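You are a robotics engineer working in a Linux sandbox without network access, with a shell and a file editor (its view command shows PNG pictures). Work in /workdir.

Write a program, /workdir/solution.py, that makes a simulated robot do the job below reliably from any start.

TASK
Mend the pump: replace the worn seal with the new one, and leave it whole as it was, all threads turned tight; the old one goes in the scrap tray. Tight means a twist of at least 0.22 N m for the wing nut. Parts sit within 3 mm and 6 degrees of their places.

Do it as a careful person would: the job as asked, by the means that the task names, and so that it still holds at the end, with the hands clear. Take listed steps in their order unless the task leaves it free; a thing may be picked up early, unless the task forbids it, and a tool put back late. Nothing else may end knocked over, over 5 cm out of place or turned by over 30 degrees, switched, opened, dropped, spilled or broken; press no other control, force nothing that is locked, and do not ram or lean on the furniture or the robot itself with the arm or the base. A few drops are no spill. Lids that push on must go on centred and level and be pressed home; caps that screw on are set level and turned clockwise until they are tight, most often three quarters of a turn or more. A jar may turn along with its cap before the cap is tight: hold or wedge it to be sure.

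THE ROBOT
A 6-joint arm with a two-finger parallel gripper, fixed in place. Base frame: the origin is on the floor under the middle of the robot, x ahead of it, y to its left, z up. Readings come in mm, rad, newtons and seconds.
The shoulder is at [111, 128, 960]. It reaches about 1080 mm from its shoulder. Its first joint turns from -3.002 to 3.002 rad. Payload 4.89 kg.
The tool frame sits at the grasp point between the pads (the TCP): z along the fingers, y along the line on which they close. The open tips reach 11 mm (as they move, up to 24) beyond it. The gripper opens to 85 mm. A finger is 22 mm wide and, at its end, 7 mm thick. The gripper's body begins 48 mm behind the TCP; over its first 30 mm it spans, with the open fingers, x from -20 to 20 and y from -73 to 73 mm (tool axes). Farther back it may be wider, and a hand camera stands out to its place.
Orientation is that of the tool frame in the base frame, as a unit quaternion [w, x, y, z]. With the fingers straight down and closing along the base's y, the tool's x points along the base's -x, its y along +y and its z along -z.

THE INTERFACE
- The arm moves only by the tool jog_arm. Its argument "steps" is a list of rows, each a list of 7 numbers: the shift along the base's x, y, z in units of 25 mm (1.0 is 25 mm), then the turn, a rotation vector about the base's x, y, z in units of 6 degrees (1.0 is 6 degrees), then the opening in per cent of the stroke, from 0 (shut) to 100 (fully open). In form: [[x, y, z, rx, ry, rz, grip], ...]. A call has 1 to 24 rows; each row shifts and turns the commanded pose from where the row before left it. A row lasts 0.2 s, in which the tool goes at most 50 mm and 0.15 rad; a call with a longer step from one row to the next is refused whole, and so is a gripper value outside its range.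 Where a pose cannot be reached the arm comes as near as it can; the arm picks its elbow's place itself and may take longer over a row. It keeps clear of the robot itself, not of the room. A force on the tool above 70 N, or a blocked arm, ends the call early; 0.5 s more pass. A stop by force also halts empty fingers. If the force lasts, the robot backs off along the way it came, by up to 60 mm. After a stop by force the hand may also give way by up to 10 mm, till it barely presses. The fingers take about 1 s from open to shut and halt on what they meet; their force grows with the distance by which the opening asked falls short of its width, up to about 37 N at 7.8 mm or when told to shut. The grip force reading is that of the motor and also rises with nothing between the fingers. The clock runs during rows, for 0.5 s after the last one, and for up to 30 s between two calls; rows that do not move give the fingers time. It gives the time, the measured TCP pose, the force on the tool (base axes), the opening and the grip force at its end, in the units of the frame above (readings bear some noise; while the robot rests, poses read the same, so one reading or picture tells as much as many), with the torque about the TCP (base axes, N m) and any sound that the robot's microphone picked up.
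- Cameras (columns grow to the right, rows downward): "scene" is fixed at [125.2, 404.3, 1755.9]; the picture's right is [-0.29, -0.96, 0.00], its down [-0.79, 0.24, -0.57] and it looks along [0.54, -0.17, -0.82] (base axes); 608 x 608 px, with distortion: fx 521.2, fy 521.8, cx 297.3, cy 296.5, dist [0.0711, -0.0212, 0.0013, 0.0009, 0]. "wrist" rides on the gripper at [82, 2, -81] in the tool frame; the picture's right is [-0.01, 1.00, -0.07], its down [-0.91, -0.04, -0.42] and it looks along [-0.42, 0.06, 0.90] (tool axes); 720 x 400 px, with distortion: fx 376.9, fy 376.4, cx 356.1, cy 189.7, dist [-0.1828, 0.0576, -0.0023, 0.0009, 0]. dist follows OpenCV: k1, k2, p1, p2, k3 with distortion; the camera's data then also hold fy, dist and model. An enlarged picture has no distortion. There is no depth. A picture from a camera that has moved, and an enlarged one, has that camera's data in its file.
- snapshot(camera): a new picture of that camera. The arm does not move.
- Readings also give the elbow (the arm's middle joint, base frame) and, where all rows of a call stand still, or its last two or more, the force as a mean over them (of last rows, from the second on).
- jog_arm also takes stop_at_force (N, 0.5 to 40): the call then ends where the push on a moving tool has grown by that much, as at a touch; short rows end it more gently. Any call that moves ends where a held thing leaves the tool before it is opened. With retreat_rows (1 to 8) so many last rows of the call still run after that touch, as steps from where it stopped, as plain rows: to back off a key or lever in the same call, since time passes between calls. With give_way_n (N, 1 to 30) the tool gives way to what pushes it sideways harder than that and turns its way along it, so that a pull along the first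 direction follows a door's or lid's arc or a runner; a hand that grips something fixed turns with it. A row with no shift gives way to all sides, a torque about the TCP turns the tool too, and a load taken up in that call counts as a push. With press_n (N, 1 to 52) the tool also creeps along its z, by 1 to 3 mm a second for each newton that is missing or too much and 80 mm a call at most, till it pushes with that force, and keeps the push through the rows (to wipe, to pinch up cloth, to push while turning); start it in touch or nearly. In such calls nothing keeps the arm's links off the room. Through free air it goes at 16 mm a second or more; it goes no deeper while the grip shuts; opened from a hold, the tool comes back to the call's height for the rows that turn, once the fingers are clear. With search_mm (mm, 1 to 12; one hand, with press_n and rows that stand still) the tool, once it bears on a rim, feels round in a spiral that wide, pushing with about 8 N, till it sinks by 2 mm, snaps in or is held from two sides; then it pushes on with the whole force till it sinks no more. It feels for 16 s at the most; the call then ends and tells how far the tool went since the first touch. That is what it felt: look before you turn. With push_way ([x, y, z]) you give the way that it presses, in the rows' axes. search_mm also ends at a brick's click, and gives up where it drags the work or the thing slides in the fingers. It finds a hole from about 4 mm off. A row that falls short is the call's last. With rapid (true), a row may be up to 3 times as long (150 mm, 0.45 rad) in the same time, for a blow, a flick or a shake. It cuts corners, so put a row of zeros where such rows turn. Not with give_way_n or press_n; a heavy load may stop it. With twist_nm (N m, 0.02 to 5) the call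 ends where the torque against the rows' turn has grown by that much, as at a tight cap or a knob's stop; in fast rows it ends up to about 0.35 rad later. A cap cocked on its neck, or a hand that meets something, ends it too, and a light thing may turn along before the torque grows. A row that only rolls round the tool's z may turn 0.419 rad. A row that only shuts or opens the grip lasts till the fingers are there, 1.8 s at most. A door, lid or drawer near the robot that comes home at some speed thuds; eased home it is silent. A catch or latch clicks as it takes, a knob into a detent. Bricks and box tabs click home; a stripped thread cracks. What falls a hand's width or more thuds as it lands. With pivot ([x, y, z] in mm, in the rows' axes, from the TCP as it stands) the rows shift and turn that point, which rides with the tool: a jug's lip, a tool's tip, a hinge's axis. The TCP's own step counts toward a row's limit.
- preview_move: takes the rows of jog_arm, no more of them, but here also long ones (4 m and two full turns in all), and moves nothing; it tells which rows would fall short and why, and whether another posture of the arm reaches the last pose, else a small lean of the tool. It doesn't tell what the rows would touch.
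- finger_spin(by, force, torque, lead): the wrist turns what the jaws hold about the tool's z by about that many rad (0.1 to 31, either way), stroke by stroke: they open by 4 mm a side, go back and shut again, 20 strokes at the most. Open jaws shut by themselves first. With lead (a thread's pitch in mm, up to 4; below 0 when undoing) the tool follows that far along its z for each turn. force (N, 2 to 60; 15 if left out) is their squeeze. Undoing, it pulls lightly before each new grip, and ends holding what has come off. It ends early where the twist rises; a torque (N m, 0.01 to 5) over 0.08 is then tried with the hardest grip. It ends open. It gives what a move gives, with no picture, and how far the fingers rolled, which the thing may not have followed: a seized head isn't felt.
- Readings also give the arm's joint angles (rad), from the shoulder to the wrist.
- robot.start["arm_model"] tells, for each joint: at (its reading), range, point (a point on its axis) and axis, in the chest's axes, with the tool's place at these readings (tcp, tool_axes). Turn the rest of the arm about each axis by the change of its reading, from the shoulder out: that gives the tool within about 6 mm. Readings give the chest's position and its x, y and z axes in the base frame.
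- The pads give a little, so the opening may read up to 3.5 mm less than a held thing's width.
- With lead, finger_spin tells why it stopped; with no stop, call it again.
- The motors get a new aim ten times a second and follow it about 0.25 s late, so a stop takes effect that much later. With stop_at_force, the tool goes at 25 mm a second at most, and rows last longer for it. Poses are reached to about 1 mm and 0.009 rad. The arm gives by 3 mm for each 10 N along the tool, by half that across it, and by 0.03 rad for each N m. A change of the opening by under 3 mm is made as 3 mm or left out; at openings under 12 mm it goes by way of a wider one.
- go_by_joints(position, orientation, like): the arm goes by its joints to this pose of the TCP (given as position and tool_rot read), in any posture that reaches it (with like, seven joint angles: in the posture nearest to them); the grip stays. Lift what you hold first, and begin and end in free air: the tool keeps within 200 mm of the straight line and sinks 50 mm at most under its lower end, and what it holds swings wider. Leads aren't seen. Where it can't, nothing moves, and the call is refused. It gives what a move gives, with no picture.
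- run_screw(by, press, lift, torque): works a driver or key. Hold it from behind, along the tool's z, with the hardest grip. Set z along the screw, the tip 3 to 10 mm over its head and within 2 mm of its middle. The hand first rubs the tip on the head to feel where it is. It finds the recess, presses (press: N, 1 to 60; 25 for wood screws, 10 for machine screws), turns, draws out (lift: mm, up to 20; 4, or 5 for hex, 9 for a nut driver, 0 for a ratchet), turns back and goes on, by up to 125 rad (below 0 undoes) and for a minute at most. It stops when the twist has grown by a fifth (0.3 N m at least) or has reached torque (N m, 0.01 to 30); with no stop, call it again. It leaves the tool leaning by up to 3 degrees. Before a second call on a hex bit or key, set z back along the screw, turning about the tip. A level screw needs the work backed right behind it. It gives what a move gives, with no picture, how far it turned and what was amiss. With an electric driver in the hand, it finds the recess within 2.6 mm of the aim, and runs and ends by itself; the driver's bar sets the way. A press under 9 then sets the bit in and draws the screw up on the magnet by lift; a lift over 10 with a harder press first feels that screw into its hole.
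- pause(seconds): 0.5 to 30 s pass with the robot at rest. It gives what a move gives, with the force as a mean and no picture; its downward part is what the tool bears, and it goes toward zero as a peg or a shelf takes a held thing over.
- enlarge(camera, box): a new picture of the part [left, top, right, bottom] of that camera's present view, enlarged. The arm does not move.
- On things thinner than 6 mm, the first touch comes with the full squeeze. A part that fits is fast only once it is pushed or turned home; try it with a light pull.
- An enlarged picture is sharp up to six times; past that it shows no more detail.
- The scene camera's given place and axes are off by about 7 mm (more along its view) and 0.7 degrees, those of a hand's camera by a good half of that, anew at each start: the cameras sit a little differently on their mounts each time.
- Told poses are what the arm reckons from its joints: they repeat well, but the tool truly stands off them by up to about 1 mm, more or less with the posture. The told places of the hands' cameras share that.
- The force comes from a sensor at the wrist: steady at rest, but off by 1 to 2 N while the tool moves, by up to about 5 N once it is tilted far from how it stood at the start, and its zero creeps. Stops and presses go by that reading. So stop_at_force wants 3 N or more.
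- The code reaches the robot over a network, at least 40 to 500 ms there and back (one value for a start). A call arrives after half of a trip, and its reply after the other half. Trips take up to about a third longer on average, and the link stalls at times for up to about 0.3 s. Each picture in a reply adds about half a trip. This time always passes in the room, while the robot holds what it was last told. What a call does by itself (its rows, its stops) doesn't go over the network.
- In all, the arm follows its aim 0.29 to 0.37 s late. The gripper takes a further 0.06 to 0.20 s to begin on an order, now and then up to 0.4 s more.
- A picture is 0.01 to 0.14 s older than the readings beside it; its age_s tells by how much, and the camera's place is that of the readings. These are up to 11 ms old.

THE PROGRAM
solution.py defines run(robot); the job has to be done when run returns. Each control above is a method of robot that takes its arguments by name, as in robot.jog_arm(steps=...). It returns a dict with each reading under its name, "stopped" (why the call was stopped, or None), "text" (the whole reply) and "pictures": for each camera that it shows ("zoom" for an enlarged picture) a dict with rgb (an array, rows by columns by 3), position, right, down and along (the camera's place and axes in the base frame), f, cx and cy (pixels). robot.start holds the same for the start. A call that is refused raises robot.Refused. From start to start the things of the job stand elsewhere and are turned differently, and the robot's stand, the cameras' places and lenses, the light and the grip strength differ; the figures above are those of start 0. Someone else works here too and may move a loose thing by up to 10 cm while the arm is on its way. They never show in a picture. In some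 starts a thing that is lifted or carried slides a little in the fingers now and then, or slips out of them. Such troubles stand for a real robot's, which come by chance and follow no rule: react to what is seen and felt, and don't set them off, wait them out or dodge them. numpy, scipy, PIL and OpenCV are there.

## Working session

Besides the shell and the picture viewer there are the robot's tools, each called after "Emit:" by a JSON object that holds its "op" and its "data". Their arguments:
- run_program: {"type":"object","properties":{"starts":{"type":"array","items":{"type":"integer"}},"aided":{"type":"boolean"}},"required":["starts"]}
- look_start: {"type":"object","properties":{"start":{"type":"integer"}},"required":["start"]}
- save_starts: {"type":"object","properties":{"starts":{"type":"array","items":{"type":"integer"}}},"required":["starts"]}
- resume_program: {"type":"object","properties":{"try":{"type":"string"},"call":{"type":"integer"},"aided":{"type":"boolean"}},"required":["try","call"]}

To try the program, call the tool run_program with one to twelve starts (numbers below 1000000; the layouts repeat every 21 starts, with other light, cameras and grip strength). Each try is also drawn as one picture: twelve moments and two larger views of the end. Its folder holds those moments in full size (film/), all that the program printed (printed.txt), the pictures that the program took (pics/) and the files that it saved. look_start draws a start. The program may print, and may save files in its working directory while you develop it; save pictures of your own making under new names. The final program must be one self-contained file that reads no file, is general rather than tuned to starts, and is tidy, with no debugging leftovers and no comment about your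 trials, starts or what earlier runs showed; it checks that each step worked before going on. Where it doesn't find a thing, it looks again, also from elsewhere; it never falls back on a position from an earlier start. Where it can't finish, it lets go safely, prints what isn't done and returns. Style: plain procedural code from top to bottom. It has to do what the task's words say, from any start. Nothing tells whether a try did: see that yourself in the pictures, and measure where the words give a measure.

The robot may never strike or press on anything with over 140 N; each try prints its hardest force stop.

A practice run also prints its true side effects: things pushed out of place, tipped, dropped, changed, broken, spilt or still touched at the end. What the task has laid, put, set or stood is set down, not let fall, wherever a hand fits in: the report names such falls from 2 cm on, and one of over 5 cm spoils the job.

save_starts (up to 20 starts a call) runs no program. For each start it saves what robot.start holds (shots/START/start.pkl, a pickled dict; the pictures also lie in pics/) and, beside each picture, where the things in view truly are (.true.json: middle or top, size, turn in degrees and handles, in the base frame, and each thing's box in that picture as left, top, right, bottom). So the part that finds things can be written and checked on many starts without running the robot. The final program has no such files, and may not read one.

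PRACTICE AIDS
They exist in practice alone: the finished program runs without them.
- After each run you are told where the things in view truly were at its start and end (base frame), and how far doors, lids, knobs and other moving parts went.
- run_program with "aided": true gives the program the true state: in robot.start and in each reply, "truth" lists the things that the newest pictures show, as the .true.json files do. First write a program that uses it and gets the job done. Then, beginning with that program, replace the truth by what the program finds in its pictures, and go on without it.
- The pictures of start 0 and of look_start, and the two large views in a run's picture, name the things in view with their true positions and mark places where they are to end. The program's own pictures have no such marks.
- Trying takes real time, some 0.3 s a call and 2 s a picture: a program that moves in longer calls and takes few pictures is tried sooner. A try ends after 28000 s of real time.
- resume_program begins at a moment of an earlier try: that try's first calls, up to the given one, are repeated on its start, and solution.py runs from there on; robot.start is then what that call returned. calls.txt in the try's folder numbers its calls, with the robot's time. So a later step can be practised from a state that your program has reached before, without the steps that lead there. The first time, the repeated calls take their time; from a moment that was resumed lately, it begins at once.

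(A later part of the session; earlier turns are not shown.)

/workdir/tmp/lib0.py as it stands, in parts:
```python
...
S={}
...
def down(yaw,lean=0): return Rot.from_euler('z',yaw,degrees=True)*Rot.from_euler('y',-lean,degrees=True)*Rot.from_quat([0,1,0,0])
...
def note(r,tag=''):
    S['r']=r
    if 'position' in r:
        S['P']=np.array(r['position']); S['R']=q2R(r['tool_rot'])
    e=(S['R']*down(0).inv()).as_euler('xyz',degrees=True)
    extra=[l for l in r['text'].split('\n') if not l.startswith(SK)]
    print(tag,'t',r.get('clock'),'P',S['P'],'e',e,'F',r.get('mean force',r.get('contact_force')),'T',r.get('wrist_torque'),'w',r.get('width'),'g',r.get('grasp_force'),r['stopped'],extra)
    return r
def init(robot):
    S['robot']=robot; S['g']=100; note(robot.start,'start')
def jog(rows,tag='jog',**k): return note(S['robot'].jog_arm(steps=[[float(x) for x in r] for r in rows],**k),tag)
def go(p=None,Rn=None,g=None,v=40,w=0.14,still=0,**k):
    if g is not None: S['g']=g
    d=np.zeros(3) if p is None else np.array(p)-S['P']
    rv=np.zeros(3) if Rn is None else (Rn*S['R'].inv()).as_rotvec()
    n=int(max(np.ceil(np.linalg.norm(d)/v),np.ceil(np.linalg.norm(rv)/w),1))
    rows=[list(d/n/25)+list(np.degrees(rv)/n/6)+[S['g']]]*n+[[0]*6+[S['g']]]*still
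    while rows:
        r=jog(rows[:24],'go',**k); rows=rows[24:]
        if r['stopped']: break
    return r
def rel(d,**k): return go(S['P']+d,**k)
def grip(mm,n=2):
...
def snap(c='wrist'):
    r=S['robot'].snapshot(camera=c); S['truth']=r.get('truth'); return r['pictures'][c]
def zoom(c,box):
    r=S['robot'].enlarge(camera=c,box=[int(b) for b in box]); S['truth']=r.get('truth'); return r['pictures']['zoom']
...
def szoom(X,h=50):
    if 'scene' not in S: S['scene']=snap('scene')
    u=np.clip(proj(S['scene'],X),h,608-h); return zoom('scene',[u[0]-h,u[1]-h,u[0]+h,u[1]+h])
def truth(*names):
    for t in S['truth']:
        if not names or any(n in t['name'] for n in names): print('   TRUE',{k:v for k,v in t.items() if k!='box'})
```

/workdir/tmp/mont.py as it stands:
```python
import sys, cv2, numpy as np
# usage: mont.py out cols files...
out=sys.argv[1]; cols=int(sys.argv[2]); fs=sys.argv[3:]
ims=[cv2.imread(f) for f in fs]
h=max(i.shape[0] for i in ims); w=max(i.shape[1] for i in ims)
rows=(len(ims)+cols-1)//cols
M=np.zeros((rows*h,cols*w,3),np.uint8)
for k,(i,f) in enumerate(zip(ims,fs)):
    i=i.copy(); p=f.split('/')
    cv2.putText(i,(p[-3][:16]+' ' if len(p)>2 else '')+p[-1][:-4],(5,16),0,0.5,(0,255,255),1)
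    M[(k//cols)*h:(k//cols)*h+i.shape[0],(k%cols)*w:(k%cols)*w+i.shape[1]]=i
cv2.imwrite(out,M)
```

View /workdir/tmp/m.png

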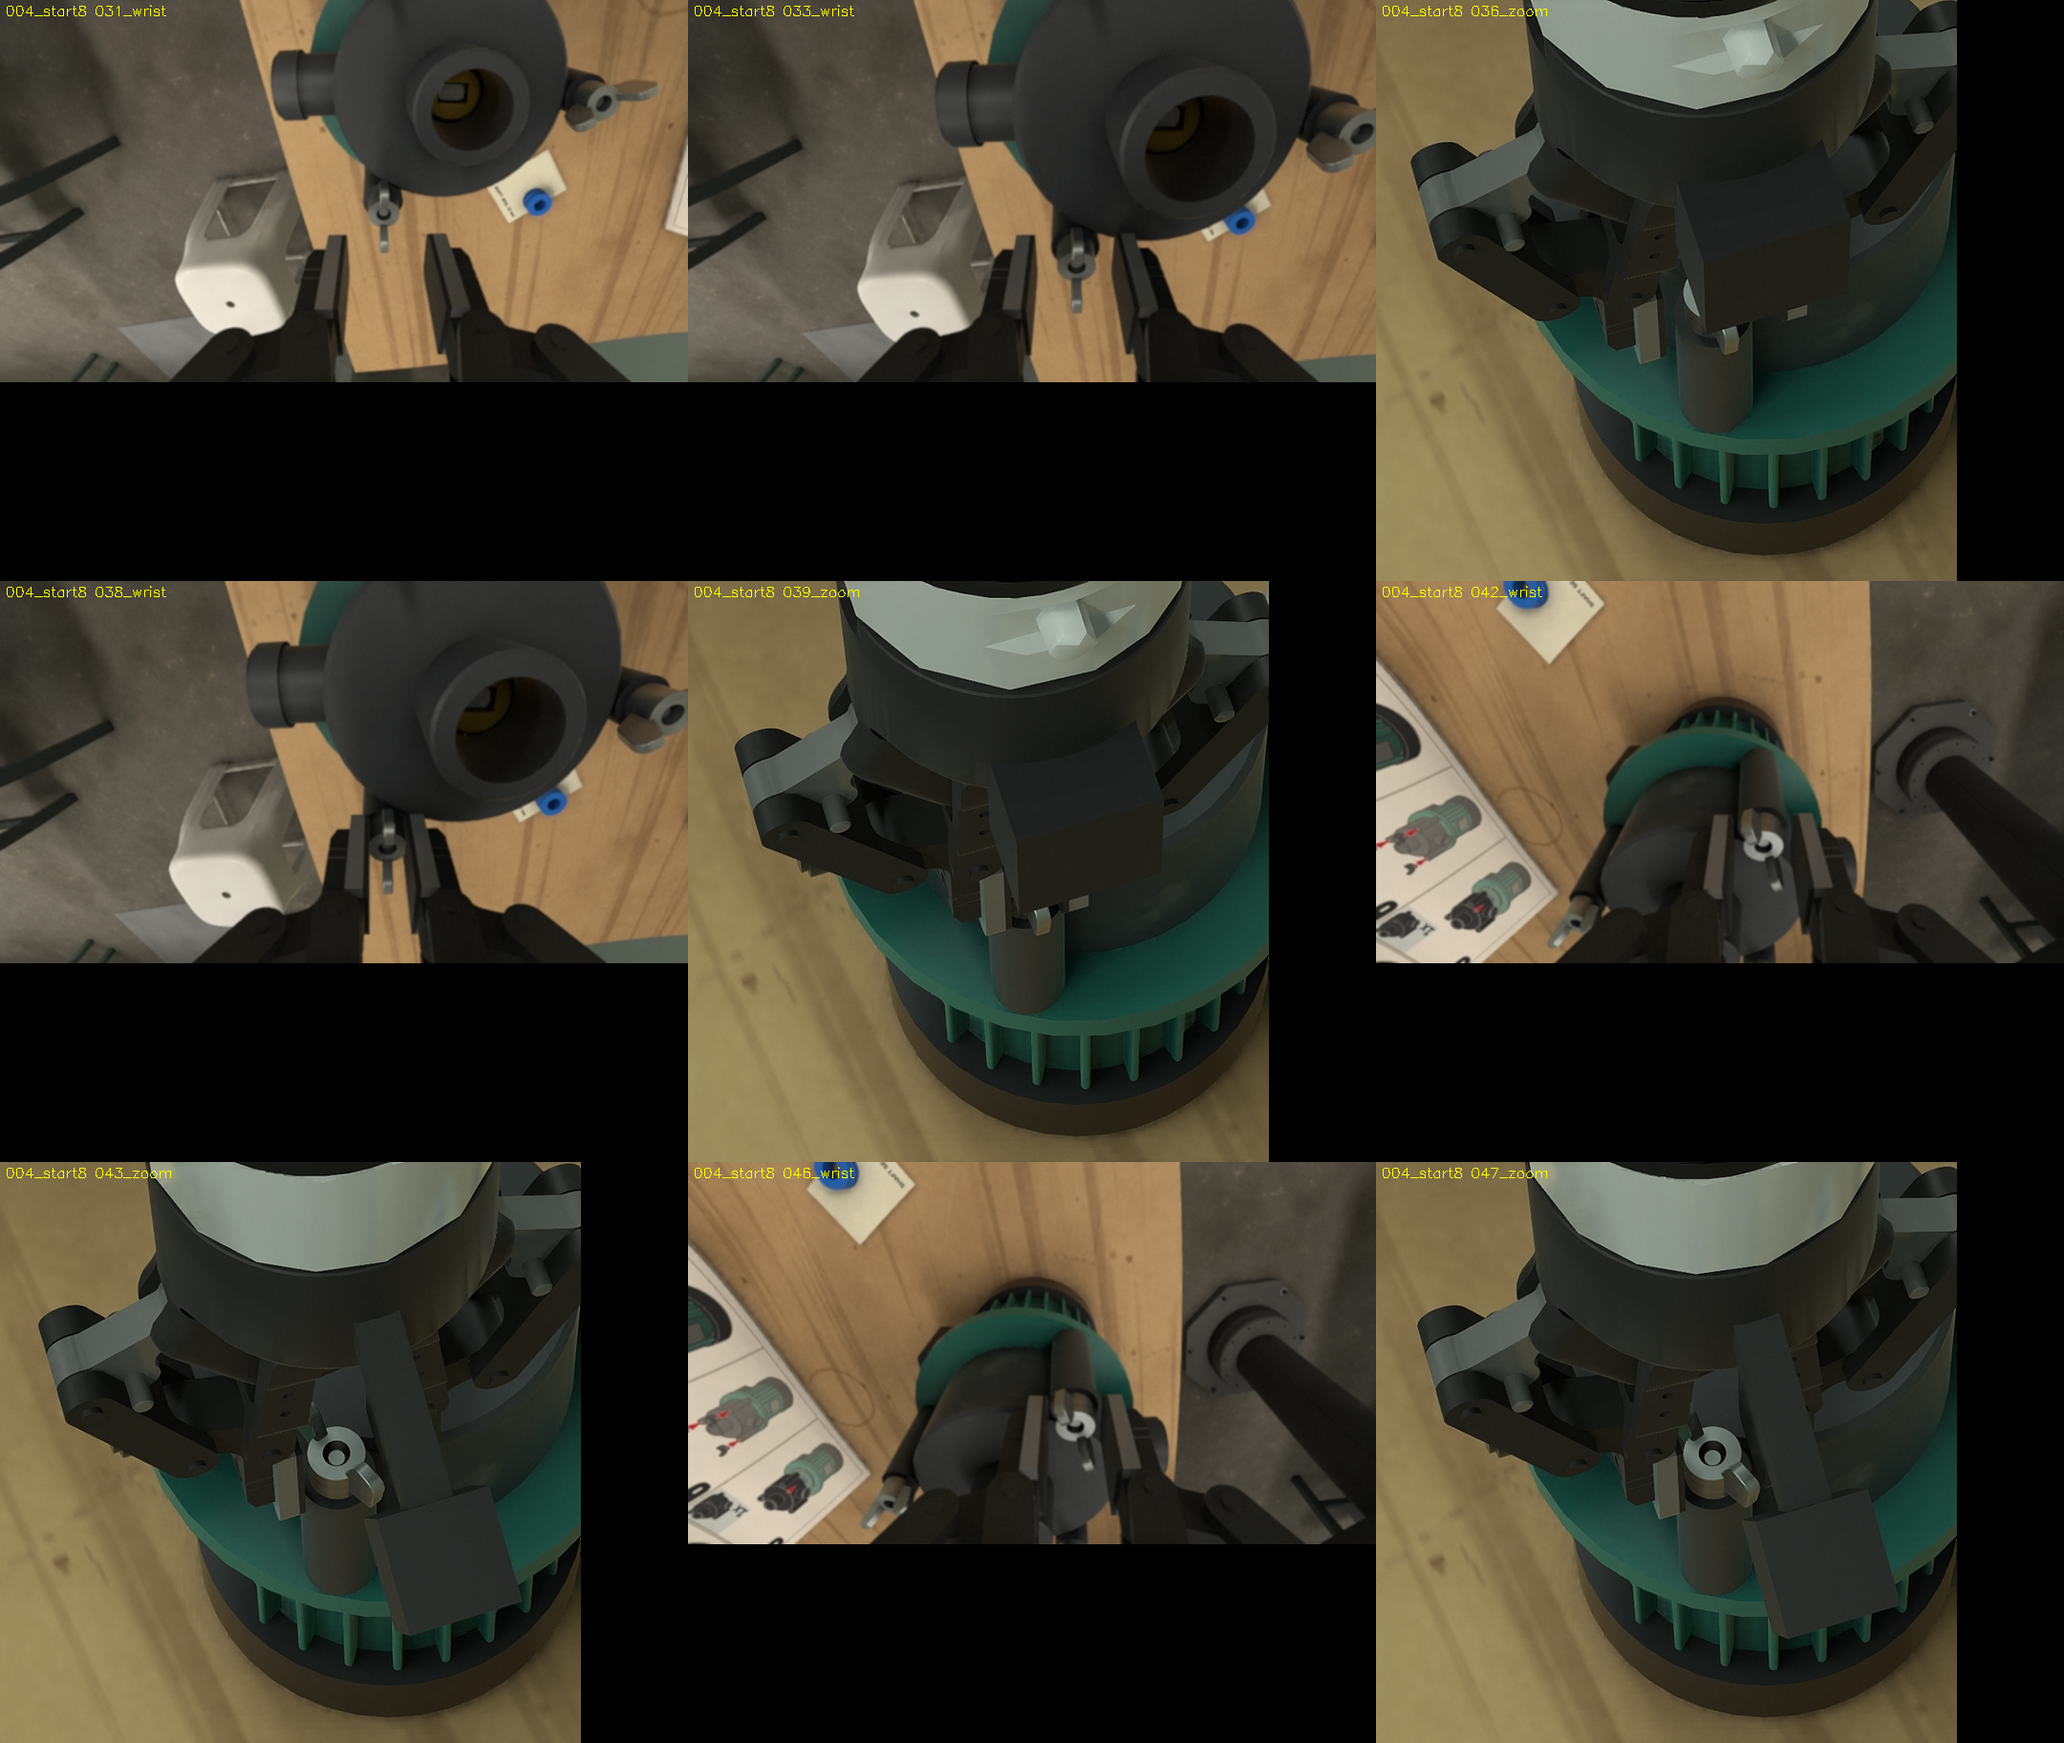

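```bash
cd /workdir; python3 - <<'E'
s=open('tmp/lib0.py').read()
s=s.replace("print(tag,'t',","print(tag,'rt %.0f'%(time.time()-T0),'t',").replace("S={}","S={}; T0=time.time()")
s=s.replace("note(robot.start,'start')","note(robot.start,'start'); S['C']=S['P'].copy(); S['CR']=S['R']")
s=s.replace("""def jog(rows,tag='jog',**k): return note(S['robot'].jog_arm(steps=[[float(x) for x in r] for r in rows],**k),tag)""",
"""def jog(rows,tag='jog',**k):
    for r in rows:
        S['C']=S['C']+np.array(r[:3])*25; S['CR']=Rot.from_rotvec(np.radians(r[3:6])*6)*S['CR']
    r=note(S['robot'].jog_arm(steps=[[float(x) for x in r] for r in rows],**k),tag+' C'+str(S['C']))
    if r['stopped'] or 'press_n' in k: S['C']=S['P'].copy(); S['CR']=S['R']
    return r""")
s=s.replace("np.array(p)-S['P']","np.array(p)-S['C']").replace("(Rn*S['R'].inv())","(Rn*S['CR'].inv())").replace("go(S['P']+d","go(S['C']+d")
open('tmp/lib0.py','w').write(s)
E
cat tmp/lib0.py - > solution.py <<'E'
def run(robot):
    init(robot)
    n=np.array([787,-104,930.])
    go(n+[0,0,60],down(-64),g=30,still=1)
    go(n+[0,0,16],down(-64),v=10)
    for i in range(16):
        jog([[0,0,0,0,0,0,0]]+[[0,0,0.5/25/8,0,0,30/8,0]]*8,'turn')
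        r=jog([[0,0,2/25,0,0,0,0],[0]*7,[0]*7],'pull')
        if i%2 or r['contact_force'][2]>-2: snap(); truth('nut')
        if r['contact_force'][2]>-2: break
        jog([[0,0,-2/25,0,0,0,0],[0,0,0,0,0,0,30],[0,0,20/25,0,0,0,30]]+[[0,0,0,0,0,-30/8,30]]*8+[[0,0,-10/25,0,0,0,30]]*2,'back')
    S['g']=0
    rel([0,0,5],v=5,still=2); snap(); truth('nut'); szoom(n,30)
    rel([0,0,15],v=5,still=2); snap(); truth('nut'); szoom(n,30)
    zoom('wrist',[280,160,540,340])
E
```

```text
(no output)
```

Emit:
{"op": "run_program", "data": {"starts": [8], "aided": true}}

```text
start 8: the program ran to its end; ended at 140 s after 62 calls; force stops 0; side effects: pp nut2 is still touched; picture: runs/005_start8/film.png
truly, at the start (base frame, mm): pool pump motor middle [794.0, -43.0, 839.0], turned -64.0 degrees; new seal middle [991.0, -116.0, 757.0], turned -22.0 degrees; brass impeller middle [791.0, -45.0, 908.0], turned -64.0 degrees; pump casing middle [786.0, -47.0, 907.0], turned -64.0 degrees; wing nut middle [844.0, -19.0, 931.0], turned 56.0 degrees; wing nut middle [742.0, -12.0, 932.0], turned -49.0 degrees; wing nut middle [787.0, -104.0, 930.0], turned -64.0 degrees; tray top [738.0, 337.0, 752.0], turned -61.0 degrees
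truly, at the end (base frame, mm): pool pump motor middle [794.0, -43.0, 839.0], turned -64.0 degrees; new seal middle [991.0, -116.0, 757.0], turned -22.0 degrees; pump casing middle [786.0, -47.0, 907.0], turned -64.0 degrees; wing nut middle [844.0, -19.0, 931.0], turned 56.0 degrees; wing nut middle [742.0, -12.0, 932.0], turned -49.0 degrees; wing nut middle [787.0, -104.0, 960.0], turned 115.0 degrees; seal card middle [975.0, -109.0, 749.0], turned -28.0 degrees; pump leaflet middle [1119.0, 144.0, 878.0], turned -50.0 degrees
re': [844.0, -19.0, 931.0], 'size': [33.0, 14.0, 20.0], 'yaw': 56.0, 'tilt': 0, 'foot_top_z': [921.0, 942.0]}
   TRUE {'name': 'wing nut', 'centre': [742.0, -12.0, 932.0], 'size': [33.0, 14.0, 20.0], 'yaw': -49.0, 'tilt': 0, 'foot_top_z': [922.0, 942.0]}
   TRUE {'name': 'wing nut', 'centre': [787.0, -104.0, 937.0], 'size': [33.0, 14.0, 20.0], 'yaw': -65.0, 'tilt': 0, 'foot_top_z': [927.0, 947.0]}
back C[ 787. -104.  953.] rt 196 t 129.5 P [ 787.4 -103.   957.2] e [  0.28  -0.23 -64.01] F [-0.7, 0.2, -0.3] T [-0.03, -0.1, 0.01] w 25.9 g 0.0 None []
turn C[ 787.  -104.   953.5] rt 202 t 132.5 P [ 787.4 -103.6  958. ] e [  0.16  -0.04 116.09] F [-0.2, 0.2, -0.9] T [-0.02, -0.03, 0.01] w 13.9 g 39.9 None []
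pull C[ 787.  -104.   955.5] rt 206 t 133.9 P [ 787.3 -103.5  959.7] e [  0.16  -0.04 115.99] F [-0.6, 0.4, -0.88] T [-0.03, -0.13, -0.01] w 13.9 g 39.1 None []
   TRUE {'name': 'wing nut', 'centre': [844.0, -19.0, 931.0], 'size': [33.0, 14.0, 20.0], 'yaw': 56.0, 'tilt': 0, 'foot_top_z': [921.0, 942.0]}
   TRUE {'name': 'wing nut', 'centre': [742.0, -12.0, 932.0], 'size': [33.0, 14.0, 20.0], 'yaw': -49.0, 'tilt': 0, 'foot_top_z': [922.0, 942.0]}
   TRUE {'name': 'wing nut', 'centre': [787.0, -104.0, 940.0], 'size': [33.0, 14.0, 20.0], 'yaw': 115.0, 'tilt': 0, 'foot_top_z': [930.0, 950.0]}
go C[ 787.  -104.   960.5] rt 209 t 135.7 P [ 787.4 -103.8  964.9] e [  0.06  -0.1  115.99] F [-0.37, 0.14, -0.91] T [-0.02, -0.03, 0.0] w 13.9 g 39.5 None []
   TRUE {'name': 'wing nut', 'centre': [844.0, -19.0, 931.0], 'size': [33.0, 14.0, 20.0], 'yaw': 56.0, 'tilt': 0, 'foot_top_z': [921.0, 942.0]}
   TRUE {'name': 'wing nut', 'centre': [742.0, -12.0, 932.0], 'size': [33.0, 14.0, 20.0], 'yaw': -49.0, 'tilt': 0, 'foot_top_z': [922.0, 942.0]}
   TRUE {'name': 'wing nut', 'centre': [787.0, -104.0, 945.0], 'size': [33.0, 14.0, 20.0], 'yaw': 115.0, 'tilt': 0, 'foot_top_z': [935.0, 955.0]}
go C[ 787.  -104.   975.5] rt 212 t 138.6 P [ 787.7 -103.6  980.3] e [  0.06  -0.1  115.99] F [-0.48, 0.11, -0.93] T [-0.01, -0.03, -0.01] w 13.9 g 39.2 None []
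   TRUE {'name': 'wing nut', 'centre': [844.0, -19.0, 931.0], 'size': [33.0, 14.0, 20.0], 'yaw': 56.0, 'tilt': 0, 'foot_top_z': [921.0, 942.0]}
   TRUE {'name': 'wing nut', 'centre': [742.0, -12.0, 932.0], 'size': [33.0, 14.0, 20.0], 'yaw': -49.0, 'tilt': 0, 'foot_top_z': [922.0, 942.0]}
   TRUE {'name': 'wing nut', 'centre': [787.0, -104.0, 960.0], 'size': [33.0, 14.0, 20.0], 'yaw': 115.0, 'tilt': 0, 'foot_top_z': [950.0, 971.0]}
```

```bash
cd /workdir; grep -v -E "844.0|742.0" runs/005_start8/printed.txt | cut -c1-190; python3 tmp/mont.py tmp/m.png 3 $(ls runs/005_start8/pics/*.png | grep -v scene | tail -n 3)
```

```text
start rt 0 t 0.0 P [ 494.7  172.3 1232.8] e [0. 0. 0.] F [-0.1, 0.2, -0.3] T [-0.03, 0.01, 0.0] w 85.2 g 0.0 None []
go C[ 787. -104.  990.] rt 1 t 3.4 P [ 786.9 -104.   990.4] e [  0.12  -0.19 -64.01] F [-0.1, -0.3, -0.6] T [0.06, 0.01, 0.01] w 25.7 g 0.0 None []
go C[ 787. -104.  946.] rt 2 t 5.2 P [ 787.2 -103.6  946. ] e [  0.12  -0.19 -64.01] F [-0.3, 0.0, -0.3] T [0.01, -0.07, 0.02] w 25.7 g 0.0 None []
turn C[ 787.  -104.   946.5] rt 9 t 8.5 P [ 786.8 -103.2  946.5] e [ -0.1   -0.06 115.89] F [-3.5, 0.0, -0.1] T [0.05, -0.02, -0.05] w 13.9 g 39.6 None []
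pull C[ 787.  -104.   948.5] rt 13 t 10.0 P [ 786.8 -103.2  946.5] e [  0.06  -0.1  116.24] F [-3.39, -0.49, -3.74] T [0.03, -0.03, -0.04] w 13.9 g 39.5 None []
back C[ 787.  -104.   946.5] rt 17 t 13.6 P [ 787.3 -103.3  946.9] e [  0.12  -0.19 -64.01] F [0.0, 0.0, -0.8] T [0.0, 0.01, 0.02] w 25.9 g 0.1 None []
turn C[ 787. -104.  947.] rt 24 t 16.9 P [ 786.9 -103.4  947.6] e [  0.12  -0.19 116.15] F [-0.2, 0.4, 0.1] T [-0.03, -0.01, -0.02] w 13.9 g 39.6 None []
pull C[ 787. -104.  949.] rt 28 t 18.4 P [ 786.9 -103.4  947.6] e [  0.12  -0.19 116.15] F [0.08, 0.21, -5.13] T [-0.03, -0.02, 0.03] w 13.9 g 40.3 None []
   TRUE {'name': 'wing nut', 'centre': [787.0, -104.0, 931.0], 'size': [33.0, 14.0, 20.0], 'yaw': -64.0, 'tilt': 0, 'foot_top_z': [921.0, 941.0]}
back C[ 787. -104.  947.] rt 32 t 22.6 P [ 787.3 -103.7  947.7] e [ -0.13  -0.22 -63.76] F [-0.5, -0.5, -0.4] T [0.07, -0.07, 0.02] w 25.9 g 0.1 None []
turn C[ 787.  -104.   947.5] rt 39 t 25.8 P [ 786.8 -103.2  948.5] e [ -0.13  -0.22 116.15] F [-1.4, 0.1, -0.2] T [0.0, -0.12, -0.03] w 13.9 g 39.5 None []
pull C[ 787.  -104.   949.5] rt 43 t 27.2 P [ 786.8 -103.2  948.5] e [  0.02  -0.26 116.15] F [-3.78, -0.29, -3.7] T [-0.01, -0.15, 0.02] w 13.9 g 39.7 None []
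back C[ 787.  -104.   947.5] rt 46 t 31.1 P [ 787.4 -103.6  948.6] e [ -0.06   0.1  -64.01] F [-0.2, -0.1, -0.2] T [0.01, -0.03, 0.01] w 25.9 g 0.1 None []
turn C[ 787. -104.  948.] rt 53 t 34.3 P [ 786.8 -103.4  949.4] e [ -0.16   0.04 115.99] F [-0.7, -0.3, -0.2] T [0.04, -0.04, -0.02] w 13.9 g 40.0 None []
pull C[ 787. -104.  950.] rt 57 t 35.8 P [ 786.8 -103.4  949.4] e [ -0.16   0.04 115.89] F [-3.27, -0.95, -3.63] T [0.04, -0.04, 0.03] w 13.9 g 40.1 None []
   TRUE {'name': 'wing nut', 'centre': [787.0, -104.0, 932.0], 'size': [33.0, 14.0, 20.0], 'yaw': -64.0, 'tilt': 0, 'foot_top_z': [922.0, 942.0]}
back C[ 787. -104.  948.] rt 61 t 40.0 P [ 786.9 -103.4  949.6] e [  0.06  -0.1  -64.01] F [-0.5, 0.4, -0.1] T [-0.05, -0.08, 0.02] w 25.9 g 0.1 None []
turn C[ 787.  -104.   948.5] rt 68 t 43.2 P [ 787.  -103.6  949.9] e [  0.06  -0.1  115.99] F [-0.5, 0.0, -0.3] T [0.0, -0.1, -0.02] w 13.9 g 39.5 None []
pull C[ 787.  -104.   950.5] rt 71 t 44.6 P [ 787.  -103.6  950. ] e [  0.06  -0.1  115.99] F [-0.24, -0.08, -5.44] T [0.02, -0.08, 0.01] w 13.9 g 39.8 None []
back C[ 787.  -104.   948.5] rt 73 t 48.3 P [ 787.4 -103.8  949.5] e [ -0.1   -0.06 -63.85] F [-0.5, 0.4, 0.2] T [-0.06, -0.06, 0.02] w 25.9 g 0.0 None []
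turn C[ 787. -104.  949.] rt 82 t 52.4 P [ 786.8 -103.1  950.3] e [ -0.1   -0.06 115.83] F [-4.4, -0.5, -0.4] T [0.05, -0.06, 0.01] w 13.9 g 39.7 None []
pull C[ 787. -104.  951.] rt 86 t 53.9 P [ 786.8 -103.1  950.3] e [  0.02  -0.26 115.83] F [-3.55, -0.84, -3.97] T [0.04, -0.06, 0.02] w 13.9 g 39.8 None []
   TRUE {'name': 'wing nut', 'centre': [787.0, -104.0, 933.0], 'size': [33.0, 14.0, 20.0], 'yaw': -64.0, 'tilt': 0, 'foot_top_z': [923.0, 943.0]}
back C[ 787. -104.  949.] rt 91 t 59.0 P [ 787.4 -103.4  950.5] e [ -0.13  -0.22 -63.76] F [-0.8, 0.7, -0.3] T [-0.1, -0.12, 0.01] w 25.9 g 0.0 None []
turn C[ 787.  -104.   949.5] rt 97 t 62.2 P [ 786.8 -103.3  951.6] e [ -0.16   0.04 116.24] F [-0.4, 0.2, -0.3] T [-0.03, 0.01, -0.03] w 13.9 g 39.5 None []
pull C[ 787.  -104.   951.5] rt 100 t 63.7 P [ 786.9 -103.3  951.6] e [ -0.1   -0.06 116.24] F [-2.94, -0.35, -3.86] T [-0.01, -0.06, 0.04] w 13.9 g 39.6 None []
back C[ 787.  -104.   949.5] rt 103 t 67.5 P [ 787.5 -103.4  951.6] e [ -0.35  -0.08 -63.76] F [0.0, -0.1, 0.3] T [0.0, 0.01, 0.02] w 25.9 g 0.0 None []
turn C[ 787. -104.  950.] rt 110 t 70.7 P [ 786.8 -103.5  952.5] e [ -0.13  -0.22 115.99] F [-0.7, -0.3, -0.7] T [0.04, -0.08, -0.01] w 13.9 g 39.6 None []
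pull C[ 787. -104.  952.] rt 113 t 72.2 P [ 786.8 -103.5  952.5] e [ -0.13  -0.22 115.89] F [-0.46, -0.54, -5.61] T [0.05, -0.1, 0.03] w 13.9 g 40.0 None []
   TRUE {'name': 'wing nut', 'centre': [787.0, -104.0, 934.0], 'size': [33.0, 14.0, 20.0], 'yaw': -65.0, 'tilt': 0, 'foot_top_z': [924.0, 944.0]}
back C[ 787. -104.  950.] rt 117 t 76.4 P [ 787.  -103.6  953. ] e [ -0.19  -0.12 -64.01] F [-0.2, -0.1, -0.1] T [0.0, -0.01, 0.01] w 25.9 g 0.2 None []
turn C[ 787.  -104.   950.5] rt 124 t 79.6 P [ 787.1 -103.4  953.6] e [ -0.19  -0.12 116.15] F [-0.8, 0.2, -0.1] T [-0.03, -0.09, -0.03] w 13.9 g 39.6 None []
pull C[ 787.  -104.   952.5] rt 127 t 81.1 P [ 787.2 -103.4  953.6] e [ -0.13  -0.22 116.15] F [-3.41, -0.31, -3.54] T [-0.04, -0.12, 0.03] w 13.9 g 39.8 None []
back C[ 787.  -104.   950.5] rt 130 t 84.7 P [ 787.4 -103.4  953.4] e [  0.1    0.06 -63.85] F [0.0, 0.0, -0.2] T [0.0, 0.01, 0.01] w 25.9 g 0.1 None []
turn C[ 787. -104.  951.] rt 137 t 88.1 P [ 787.2 -103.5  954.1] e [  0.     0.   115.89] F [-0.3, -0.1, -0.3] T [0.02, -0.05, -0.03] w 13.9 g 39.8 None []
pull C[ 787. -104.  953.] rt 140 t 89.5 P [ 787.2 -103.5  954.1] e [  0.1    0.06 115.99] F [-0.16, -0.03, -5.09] T [-0.04, -0.05, -0.01] w 13.9 g 40.1 None []
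   TRUE {'name': 'wing nut', 'centre': [787.0, -104.0, 935.0], 'size': [33.0, 14.0, 20.0], 'yaw': -65.0, 'tilt': 0, 'foot_top_z': [925.0, 945.0]}
back C[ 787. -104.  951.] rt 144 t 93.8 P [ 787.1 -103.7  953.9] e [ -0.16   0.04 -63.85] F [-0.5, -0.3, -0.5] T [0.04, -0.07, 0.02] w 25.9 g 0.2 None []
turn C[ 787.  -104.   951.5] rt 150 t 96.8 P [ 787.  -103.5  954.9] e [ -0.19  -0.12 115.99] F [-0.5, -0.1, 0.1] T [0.03, -0.07, -0.03] w 13.9 g 39.8 None []
pull C[ 787.  -104.   953.5] rt 153 t 98.3 P [ 787.1 -103.5  954.9] e [ -0.1   -0.06 115.99] F [-3.11, -0.59, -3.66] T [0.02, -0.07, 0.02] w 13.9 g 40.0 None []
back C[ 787.  -104.   951.5] rt 156 t 102.1 P [ 787.1 -103.5  955.3] e [ -0.06   0.1  -63.85] F [-0.3, -0.1, 0.2] T [0.03, -0.04, 0.03] w 25.9 g 0.0 None []
turn C[ 787. -104.  952.] rt 162 t 105.2 P [ 786.9 -103.4  956.1] e [  0.1    0.06 115.99] F [-0.5, 0.0, -0.5] T [0.01, -0.1, -0.02] w 13.9 g 39.7 None []
pull C[ 787. -104.  954.] rt 165 t 106.7 P [ 786.9 -103.4  956.1] e [  0.1    0.06 115.99] F [-0.54, -0.22, -5.2] T [0.02, -0.1, 0.03] w 13.9 g 40.1 None []
   TRUE {'name': 'wing nut', 'centre': [787.0, -104.0, 936.0], 'size': [33.0, 14.0, 20.0], 'yaw': -65.0, 'tilt': 0, 'foot_top_z': [926.0, 946.0]}
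back C[ 787. -104.  952.] rt 169 t 110.6 P [ 787.2 -103.6  955.7] e [ -0.22   0.13 -64.01] F [-1.0, 0.1, -0.1] T [-0.03, -0.15, 0.01] w 25.9 g 0.1 None []
turn C[ 787.  -104.   952.5] rt 175 t 113.9 P [ 786.6 -103.2  956.4] e [ -0.22   0.13 116.24] F [-0.8, 0.0, -0.7] T [0.0, -0.1, -0.02] w 13.9 g 40.4 None []
pull C[ 787.  -104.   954.5] rt 178 t 115.3 P [ 786.7 -103.2  956.4] e [ -0.1   -0.06 116.24] F [-3.27, -0.5, -4.19] T [0.03, -0.09, 0.0] w 13.9 g 39.4 None []
back C[ 787.  -104.   952.5] rt 181 t 119.0 P [ 786.9 -103.3  956.3] e [  0.06  -0.1  -64.01] F [-0.8, 0.4, -0.4] T [-0.05, -0.13, 0.02] w 25.9 g 0.1 None []
turn C[ 787. -104.  953.] rt 189 t 122.9 P [ 787.1 -103.4  956.9] e [  0.12  -0.19 115.99] F [-0.9, -0.1, -0.7] T [0.04, -0.07, 0.02] w 13.9 g 39.6 None []
pull C[ 787. -104.  955.] rt 191 t 124.4 P [ 787.1 -103.4  956.9] e [  0.12  -0.19 115.99] F [-0.71, -0.31, -5.76] T [0.04, -0.06, 0.02] w 13.9 g 40.2 None []
   TRUE {'name': 'wing nut', 'centre': [787.0, -104.0, 937.0], 'size': [33.0, 14.0, 20.0], 'yaw': -65.0, 'tilt': 0, 'foot_top_z': [927.0, 947.0]}
back C[ 787. -104.  953.] rt 196 t 129.5 P [ 787.4 -103.   957.2] e [  0.28  -0.23 -64.01] F [-0.7, 0.2, -0.3] T [-0.03, -0.1, 0.01] w 25.9 g 0.0 None []
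turn C[ 787.  -104.   953.5] rt 202 t 132.5 P [ 787.4 -103.6  958. ] e [  0.16  -0.04 116.09] F [-0.2, 0.2, -0.9] T [-0.02, -0.03, 0.01] w 13.9 g 39.9 None []
pull C[ 787.  -104.   955.5] rt 206 t 133.9 P [ 787.3 -103.5  959.7] e [  0.16  -0.04 115.99] F [-0.6, 0.4, -0.88] T [-0.03, -0.13, -0.01] w 13.9 g 39.1 None []
   TRUE {'name': 'wing nut', 'centre': [787.0, -104.0, 940.0], 'size': [33.0, 14.0, 20.0], 'yaw': 115.0, 'tilt': 0, 'foot_top_z': [930.0, 950.0]}
go C[ 787.  -104.   960.5] rt 209 t 135.7 P [ 787.4 -103.8  964.9] e [  0.06  -0.1  115.99] F [-0.37, 0.14, -0.91] T [-0.02, -0.03, 0.0] w 13.9 g 39.5 None []
   TRUE {'name': 'wing nut', 'centre': [787.0, -104.0, 945.0], 'size': [33.0, 14.0, 20.0], 'yaw': 115.0, 'tilt': 0, 'foot_top_z': [935.0, 955.0]}
go C[ 787.  -104.   975.5] rt 212 t 138.6 P [ 787.7 -103.6  980.3] e [  0.06  -0.1  115.99] F [-0.48, 0.11, -0.93] T [-0.01, -0.03, -0.01] w 13.9 g 39.2 None []
   TRUE {'name': 'wing nut', 'centre': [787.0, -104.0, 960.0], 'size': [33.0, 14.0, 20.0], 'yaw': 115.0, 'tilt': 0, 'foot_top_z': [950.0, 971.0]}
```

View /workdir/tmp/m.png

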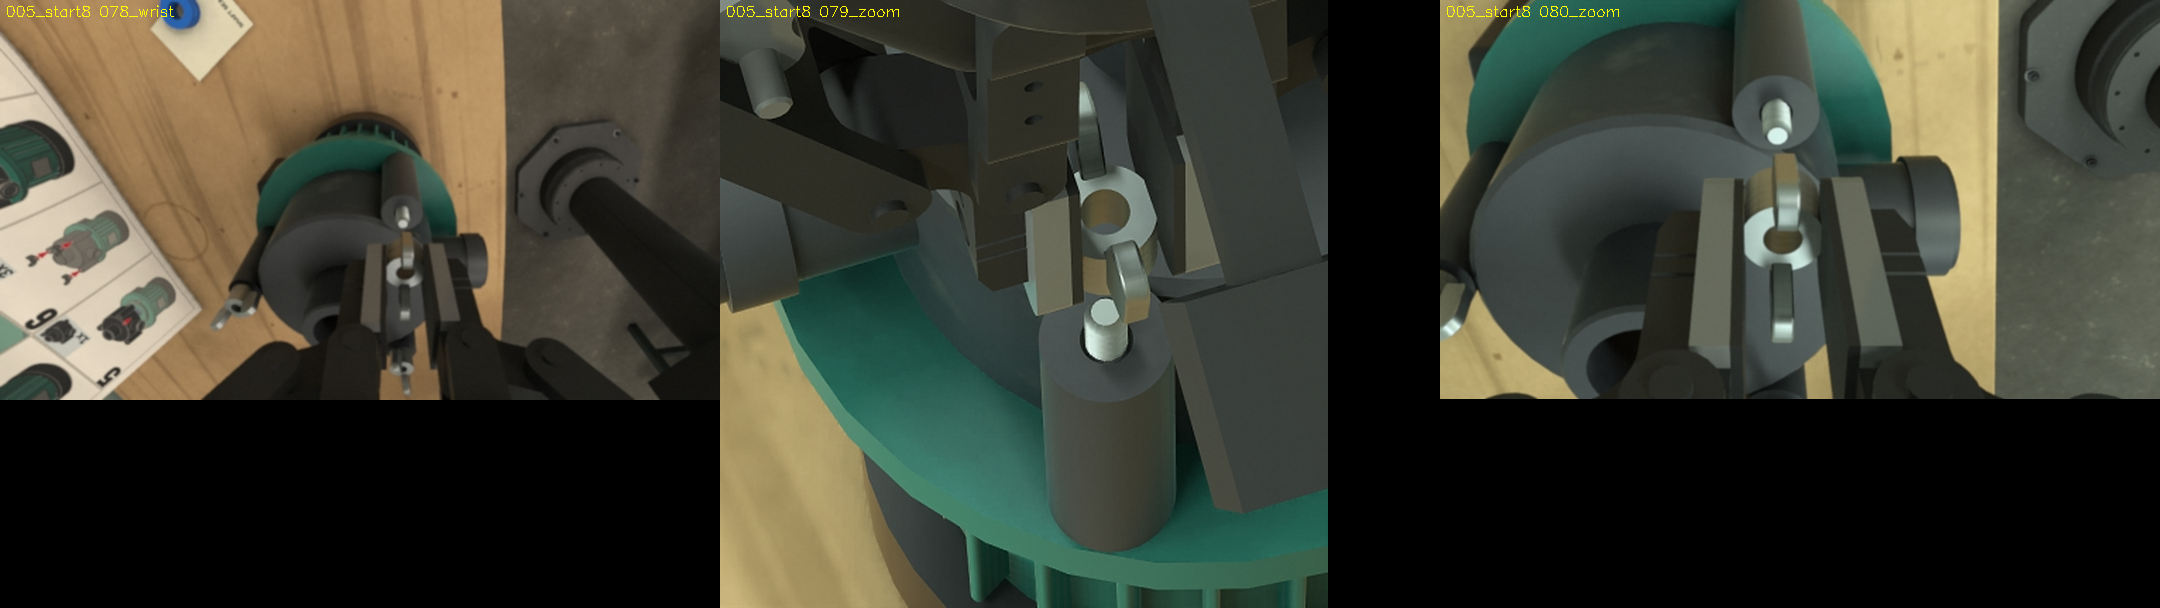

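```bash
cd /workdir; cat > tmp/lib1.py <<'E'
import numpy as np, json, time, os
from scipy.spatial.transform import Rotation as Rot
np.set_printoptions(precision=2,suppress=True,linewidth=200)
S={}; T0=time.time()
UP=np.array([0,0,1.])
def unit(v): return np.array(v,float)/np.linalg.norm(v)
def rot(v): return Rot.from_rotvec(v).as_matrix()
SK=('clock','position','tool_rot','contact_force','wrist_torque','width','grasp_force','joint angles','elbow','chest position','chest axes','mean force',"joints allow")
def note(r,tag=''):
    S['r']=r
    if 'position' in r:
        q=r['tool_rot']; S['P']=np.array(r['position']); S['R']=Rot.from_quat([q[1],q[2],q[3],q[0]]).as_matrix()
    extra=[l for l in r['text'].split('\n') if not l.startswith(SK)]
    R=S['R']; q=r.get('joint angles',[0]*7)
    print(tag,'rt %.0f'%(time.time()-T0),'t',r.get('clock'),'P',S['P'],'lean %.1f yaw %.1f q4 %.2f q6 %.0f'%(np.degrees(np.arccos(-R[2,2])),np.degrees(np.arctan2(-R[1,0],-R[0,0])),q[3],np.degrees(q[6])),'F',r.get('mean force',r.get('contact_force')),'T',r.get('wrist_torque'),'w',r.get('width'),'g',r.get('grasp_force'),r['stopped'] or '',extra or '')
    return r
def init(robot):
    S['robot']=robot; note(robot.start,'start'); S['g']=85
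def arm(p,z):
    W=p-242*z-[60,0,960]
    q1=np.arctan2(W[1],W[0])-np.arcsin(134/np.hypot(*W[:2]))
    n=np.array([-np.sin(q1),np.cos(q1),0]); a=unit(np.cross(n,z))
    return np.linalg.norm(W+100*a-134*n),n,a
def roll_of(p,R):
    a=arm(p,R[:,2])[2]; return np.arctan2(np.cross(a,R[:,0])@R[:,2],a@R[:,0])
def frame(p,z,roll):
    x=rot(z*roll)@arm(p,z)[2]; return np.column_stack([x,np.cross(z,x),z])
def lean_for(p,lim=812):
    p=np.array(p,float); n=arm(p,-UP)[1]
    for a in np.arange(0,70,0.25):
        z=rot(-n*np.radians(a))@-UP
        if arm(p,z)[0]<=lim: break
    return z
def row(d=(0,0,0),rv=(0,0,0),g=None):
    if g is not None: S['g']=g
    return [float(x) for x in list(np.array(d)/25)+list(np.degrees(rv)/6)+[S['g']/85*100]]
def jog(rows,tag='jog',**k):
    while rows:
        r=note(S['robot'].jog_arm(steps=rows[:24],**k),tag); rows=rows[24:]
        if r['stopped']: break
    return r
def path(p0,R0,p1,R1,v=40):
    r0,r1=roll_of(p0,R0),roll_of(p1,R1)
    n=int(max(np.ceil(np.linalg.norm(p1-p0)/v),1))
    while True:
        ps=[p0+(p1-p0)*i/n for i in range(n+1)]
        Rs=[frame(ps[i],unit(R0[:,2]+(R1[:,2]-R0[:,2])*i/n),r0+(r1-r0)*i/n) for i in range(n+1)]
        rv=[Rot.from_matrix(Rs[i+1]@Rs[i].T).as_rotvec() for i in range(n)]
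        if np.linalg.norm(rv,axis=1).max()<0.148: return [row(ps[i+1]-ps[i],rv[i]) for i in range(n)]
        n+=1
def go(p,R=None,g=None,v=40,still=0,**k):
    if g is not None: S['g']=g
    return jog(path(S['P'],S['R'],np.array(p,float),S['R'] if R is None else R,v)+[row()]*still,'go',**k)
def rel(d,**k): return go(S['P']+d,**k)
def grip(mm,n=1): return jog([row(g=mm)]*n,'grip')
def spin(a):
    n=int(np.ceil(abs(a)/0.41)); return [row(rv=S['R'][:,2]*a/n)]*n
def snap(c='wrist'):
    r=S['robot'].snapshot(camera=c); S['truth']=r.get('truth'); return r['pictures'][c]
def zoom(c,box):
    r=S['robot'].enlarge(camera=c,box=[int(b) for b in box]); S['truth']=r.get('truth'); return r['pictures']['zoom']
def proj(p,X):
    d=np.array(X,float)-p['position']; z=d@p['along']
    return np.array([p['cx']+p['f']*(d@p['right'])/z,p['cy']+p['f']*(d@p['down'])/z])
def szoom(X,h=50):
    if 'scene' not in S: S['scene']=snap('scene')
    u=np.clip(proj(S['scene'],X),h,608-h); return zoom('scene',[u[0]-h,u[1]-h,u[0]+h,u[1]+h])
def wzoom(X,h=50):
    u=np.clip(proj(snap(),X),h,[720-h,400-h]); return zoom('wrist',[u[0]-h,u[1]-h,u[0]+h,u[1]+h])
def truth(*names):
    for t in S['truth']:
        if not names or any(n in t['name'] for n in names): print('   TRUE',*[v for k,v in t.items() if k!='box'])
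def at(p,roll=0): p=np.array(p,float); return frame(p,lean_for(p),roll)
E
cat tmp/lib1.py - > solution.py <<'E'
def unscrew(n,yaw):
    n=np.array(n,float); p=n+15*UP
    z=lean_for(p+22*UP,814); p=n-5*UP-20*z
    a=arm(p,z)[2]; w=np.array([np.cos(np.radians(yaw)),np.sin(np.radians(yaw)),0])
    roll=np.arctan2(np.cross(a,w)@z,a@w)%np.pi
    roll=min(roll,2.98)
    go([*S['P'][:2],1000]); go(n+70*UP,at(n+70*UP,roll),g=32)
    go(p,frame(p,z,roll),v=15)
    for i in range(10):
        jog([row(g=0)]+spin(-2.98-S['r']['joint angles'][6])+[row(3.5*UP),row()],'turn')
        if i<2: snap(); truth('nut')
        if S['r']['contact_force'][2]-S['F0']>-2.5: break
        p=p+UP*(roll+2.98)/6; roll=2.98
        jog([row(g=32),row(12*UP)]+spin(2.98-S['r']['joint angles'][6]),'back')
        go(p,frame(p,z,roll),v=10)
        if i<3: snap()
    go(n+70*UP,at(n+70*UP,-2.98)); snap(); truth('nut')
def park(x,y):
    go([x,y,1000],at([x,y,1000])); go([x,y,780],still=2); rel([0,0,-25],v=2,stop_at_force=4); grip(30); rel([0,0,50]); wzoom([x,y,750],35); truth('nut')
def run(robot):
    init(robot); S['F0']=robot.start['contact_force'][2]
    print(os.getcwd(), os.path.exists('/workdir/tmp/lib1.py'))
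    unscrew([932,258,929],68); park(800,390)
    unscrew([829,272,927],-68); park(750,370)
    unscrew([868,175,928],-164); park(860,100)
    c=np.array([876.3,235,945])
    go([860,100,1000],at([860,100,1000]))
    R=at(c+85*UP); go(c+55*UP,R,g=55); snap(); go(c+3*UP,R,v=15); grip(0); snap()
    rel([0,0,30],v=5,still=2); rel([0,0,50],v=10,still=2); snap(); truth(); szoom(c); truth()
E
```

```text
(no output)
```

Emit:
{"op": "run_program", "data": {"starts": [5], "aided": true}}

```text
start 5: the program ran to its end; ended at 155 s after 80 calls; force stops 0; side effects: pp nut0 was turned back after it was tightened; picture: runs/006_start5/film.png
truly, at the start (base frame, mm): pool pump motor middle [880.0, 236.0, 834.0], turned -68.0 degrees; new seal middle [935.0, 88.0, 750.0], turned 178.0 degrees; pump casing middle [871.0, 233.0, 904.0], turned -68.0 degrees; wing nut middle [932.0, 258.0, 929.0], turned 68.0 degrees; wing nut middle [829.0, 272.0, 927.0], turned -68.0 degrees; wing nut middle [868.0, 175.0, 928.0], turned -164.0 degrees; tray top [714.0, 510.0, 745.0], turned -62.0 degrees
truly, at the end (base frame, mm): pool pump motor middle [879.0, 237.0, 834.0], turned -68.0 degrees; new seal middle [935.0, 88.0, 750.0], turned 178.0 degrees; brass impeller middle [876.0, 235.0, 905.0], turned -68.0 degrees; pump casing middle [871.0, 234.0, 904.0], turned -68.0 degrees; wing nut middle [932.0, 258.0, 930.0], turned 179.0 degrees; wing nut middle [828.0, 273.0, 929.0], turned -97.0 degrees; wing nut middle [867.0, 176.0, 930.0], turned 88.0 degrees; seal card middle [937.0, 75.0, 742.0], turned -49.0 degrees; pump leaflet middle [1173.0, 342.0, 879.0], turned -52.0 degrees; scrap tray middle [714.0, 510.0, 753.0], turned -62.0 degrees
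truly, parts that move: white mailer right inner wall turns from 90 (shut) to 0 (open) degrees: 0 at the start, 0 to 0 on the way, 0 at the end
6.4  235.9 1000.1] lean 0.2 yaw 6.8 q4 0.51 q6 0 F [-0.6, -0.4, -0.3] T [0.06, -0.09, -0.02] w 54.8 g 0.0  
go rt 205 t 149.4 P [876.8 234.3 948.4] lean 0.3 yaw 7.2 q4 0.65 q6 -0 F [-0.5, 0.1, 0.3] T [-0.01, -0.08, -0.02] w 54.8 g 0.0  
grip rt 209 t 151.6 P [876.8 234.5 948.4] lean 0.2 yaw 7.2 q4 0.65 q6 -0 F [-1.26, 1.61, 0.28] T [-0.01, -0.08, -0.02] w 40.5 g 37.4  
go rt 215 t 154.0 P [876.7 235.1 965.8] lean 0.3 yaw 7.1 q4 0.60 q6 -0 F [-1.79, 2.93, -26.27] T [0.06, -0.05, -0.11] w 40.0 g 37.2  
go rt 216 t 155.2 P [876.7 233.6 998.6] lean 0.2 yaw 7.2 q4 0.52 q6 -0 F [-0.6, 0.3, -0.2] T [-0.05, -0.11, -0.02] w 0.0 g 17.3 stopped in row 3: the held thing left the tool; the commanded pose is now the measured one ['stopped in row 3: the held thing left the tool; the commanded pose is now the measured one']
   TRUE pool pump motor [879.0, 237.0, 834.0] [142.0, 149.0, 185.0] -68.0 0 [741.0, 926.0]
   TRUE new seal [935.0, 88.0, 750.0] [29.0, 29.0, 15.0] 178.0 0 [743.0, 758.0]
   TRUE brass impeller [876.0, 235.0, 905.0] [81.0, 81.0, 21.0] -68.0 0 [894.0, 915.0]
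   TRUE pump casing [871.0, 234.0, 904.0] [124.0, 152.0, 83.0] -68.0 0 [862.0, 945.0]
   TRUE wing nut [932.0, 258.0, 930.0] [34.0, 15.0, 21.0] 179.0 0 [920.0, 941.0]
   TRUE wing nut [828.0, 273.0, 929.0] [34.0, 15.0, 21.0] -97.0 0 [919.0, 940.0]
   TRUE wing nut [867.0, 176.0, 930.0] [34.0, 15.0, 21.0] 88.0 0 [920.0, 940.0]
   TRUE seal card [937.0, 75.0, 742.0] [60.0, 75.0, 2.0] -49.0 0 [741.0, 743.0]
   TRUE pump leaflet [1173.0, 342.0, 879.0] [438.0, 201.0, 277.0] -52.0 0 [741.0, 1018.0]
   TRUE scrap tray [714.0, 510.0, 753.0] [125.0, 95.0, 23.0] -62.0 0 [741.0, 764.0]
   TRUE pool pump motor [879.0, 237.0, 834.0] [142.0, 149.0, 185.0] -68.0 0 [741.0, 926.0]
   TRUE new seal [935.0, 88.0, 750.0] [29.0, 29.0, 15.0] 178.0 0 [743.0, 758.0]
   TRUE brass impeller [876.0, 235.0, 905.0] [81.0, 81.0, 21.0] -68.0 0 [894.0, 915.0]
   TRUE pump casing [871.0, 234.0, 904.0] [124.0, 152.0, 83.0] -68.0 0 [862.0, 945.0]
   TRUE wing nut [932.0, 258.0, 930.0] [34.0, 15.0, 21.0] 179.0 0 [920.0, 941.0]
   TRUE wing nut [828.0, 273.0, 929.0] [34.0, 15.0, 21.0] -97.0 0 [919.0, 940.0]
   TRUE wing nut [867.0, 176.0, 930.0] [34.0, 15.0, 21.0] 88.0 0 [920.0, 940.0]
   TRUE seal card [937.0, 75.0, 742.0] [60.0, 75.0, 2.0] -49.0 0 [741.0, 743.0]
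   TRUE pump leaflet [1173.0, 342.0, 879.0] [438.0, 201.0, 277.0] -52.0 0 [741.0, 1018.0]
   TRUE scrap tray [714.0, 510.0, 753.0] [125.0, 95.0, 23.0] -62.0 0 [741.0, 764.0]
```

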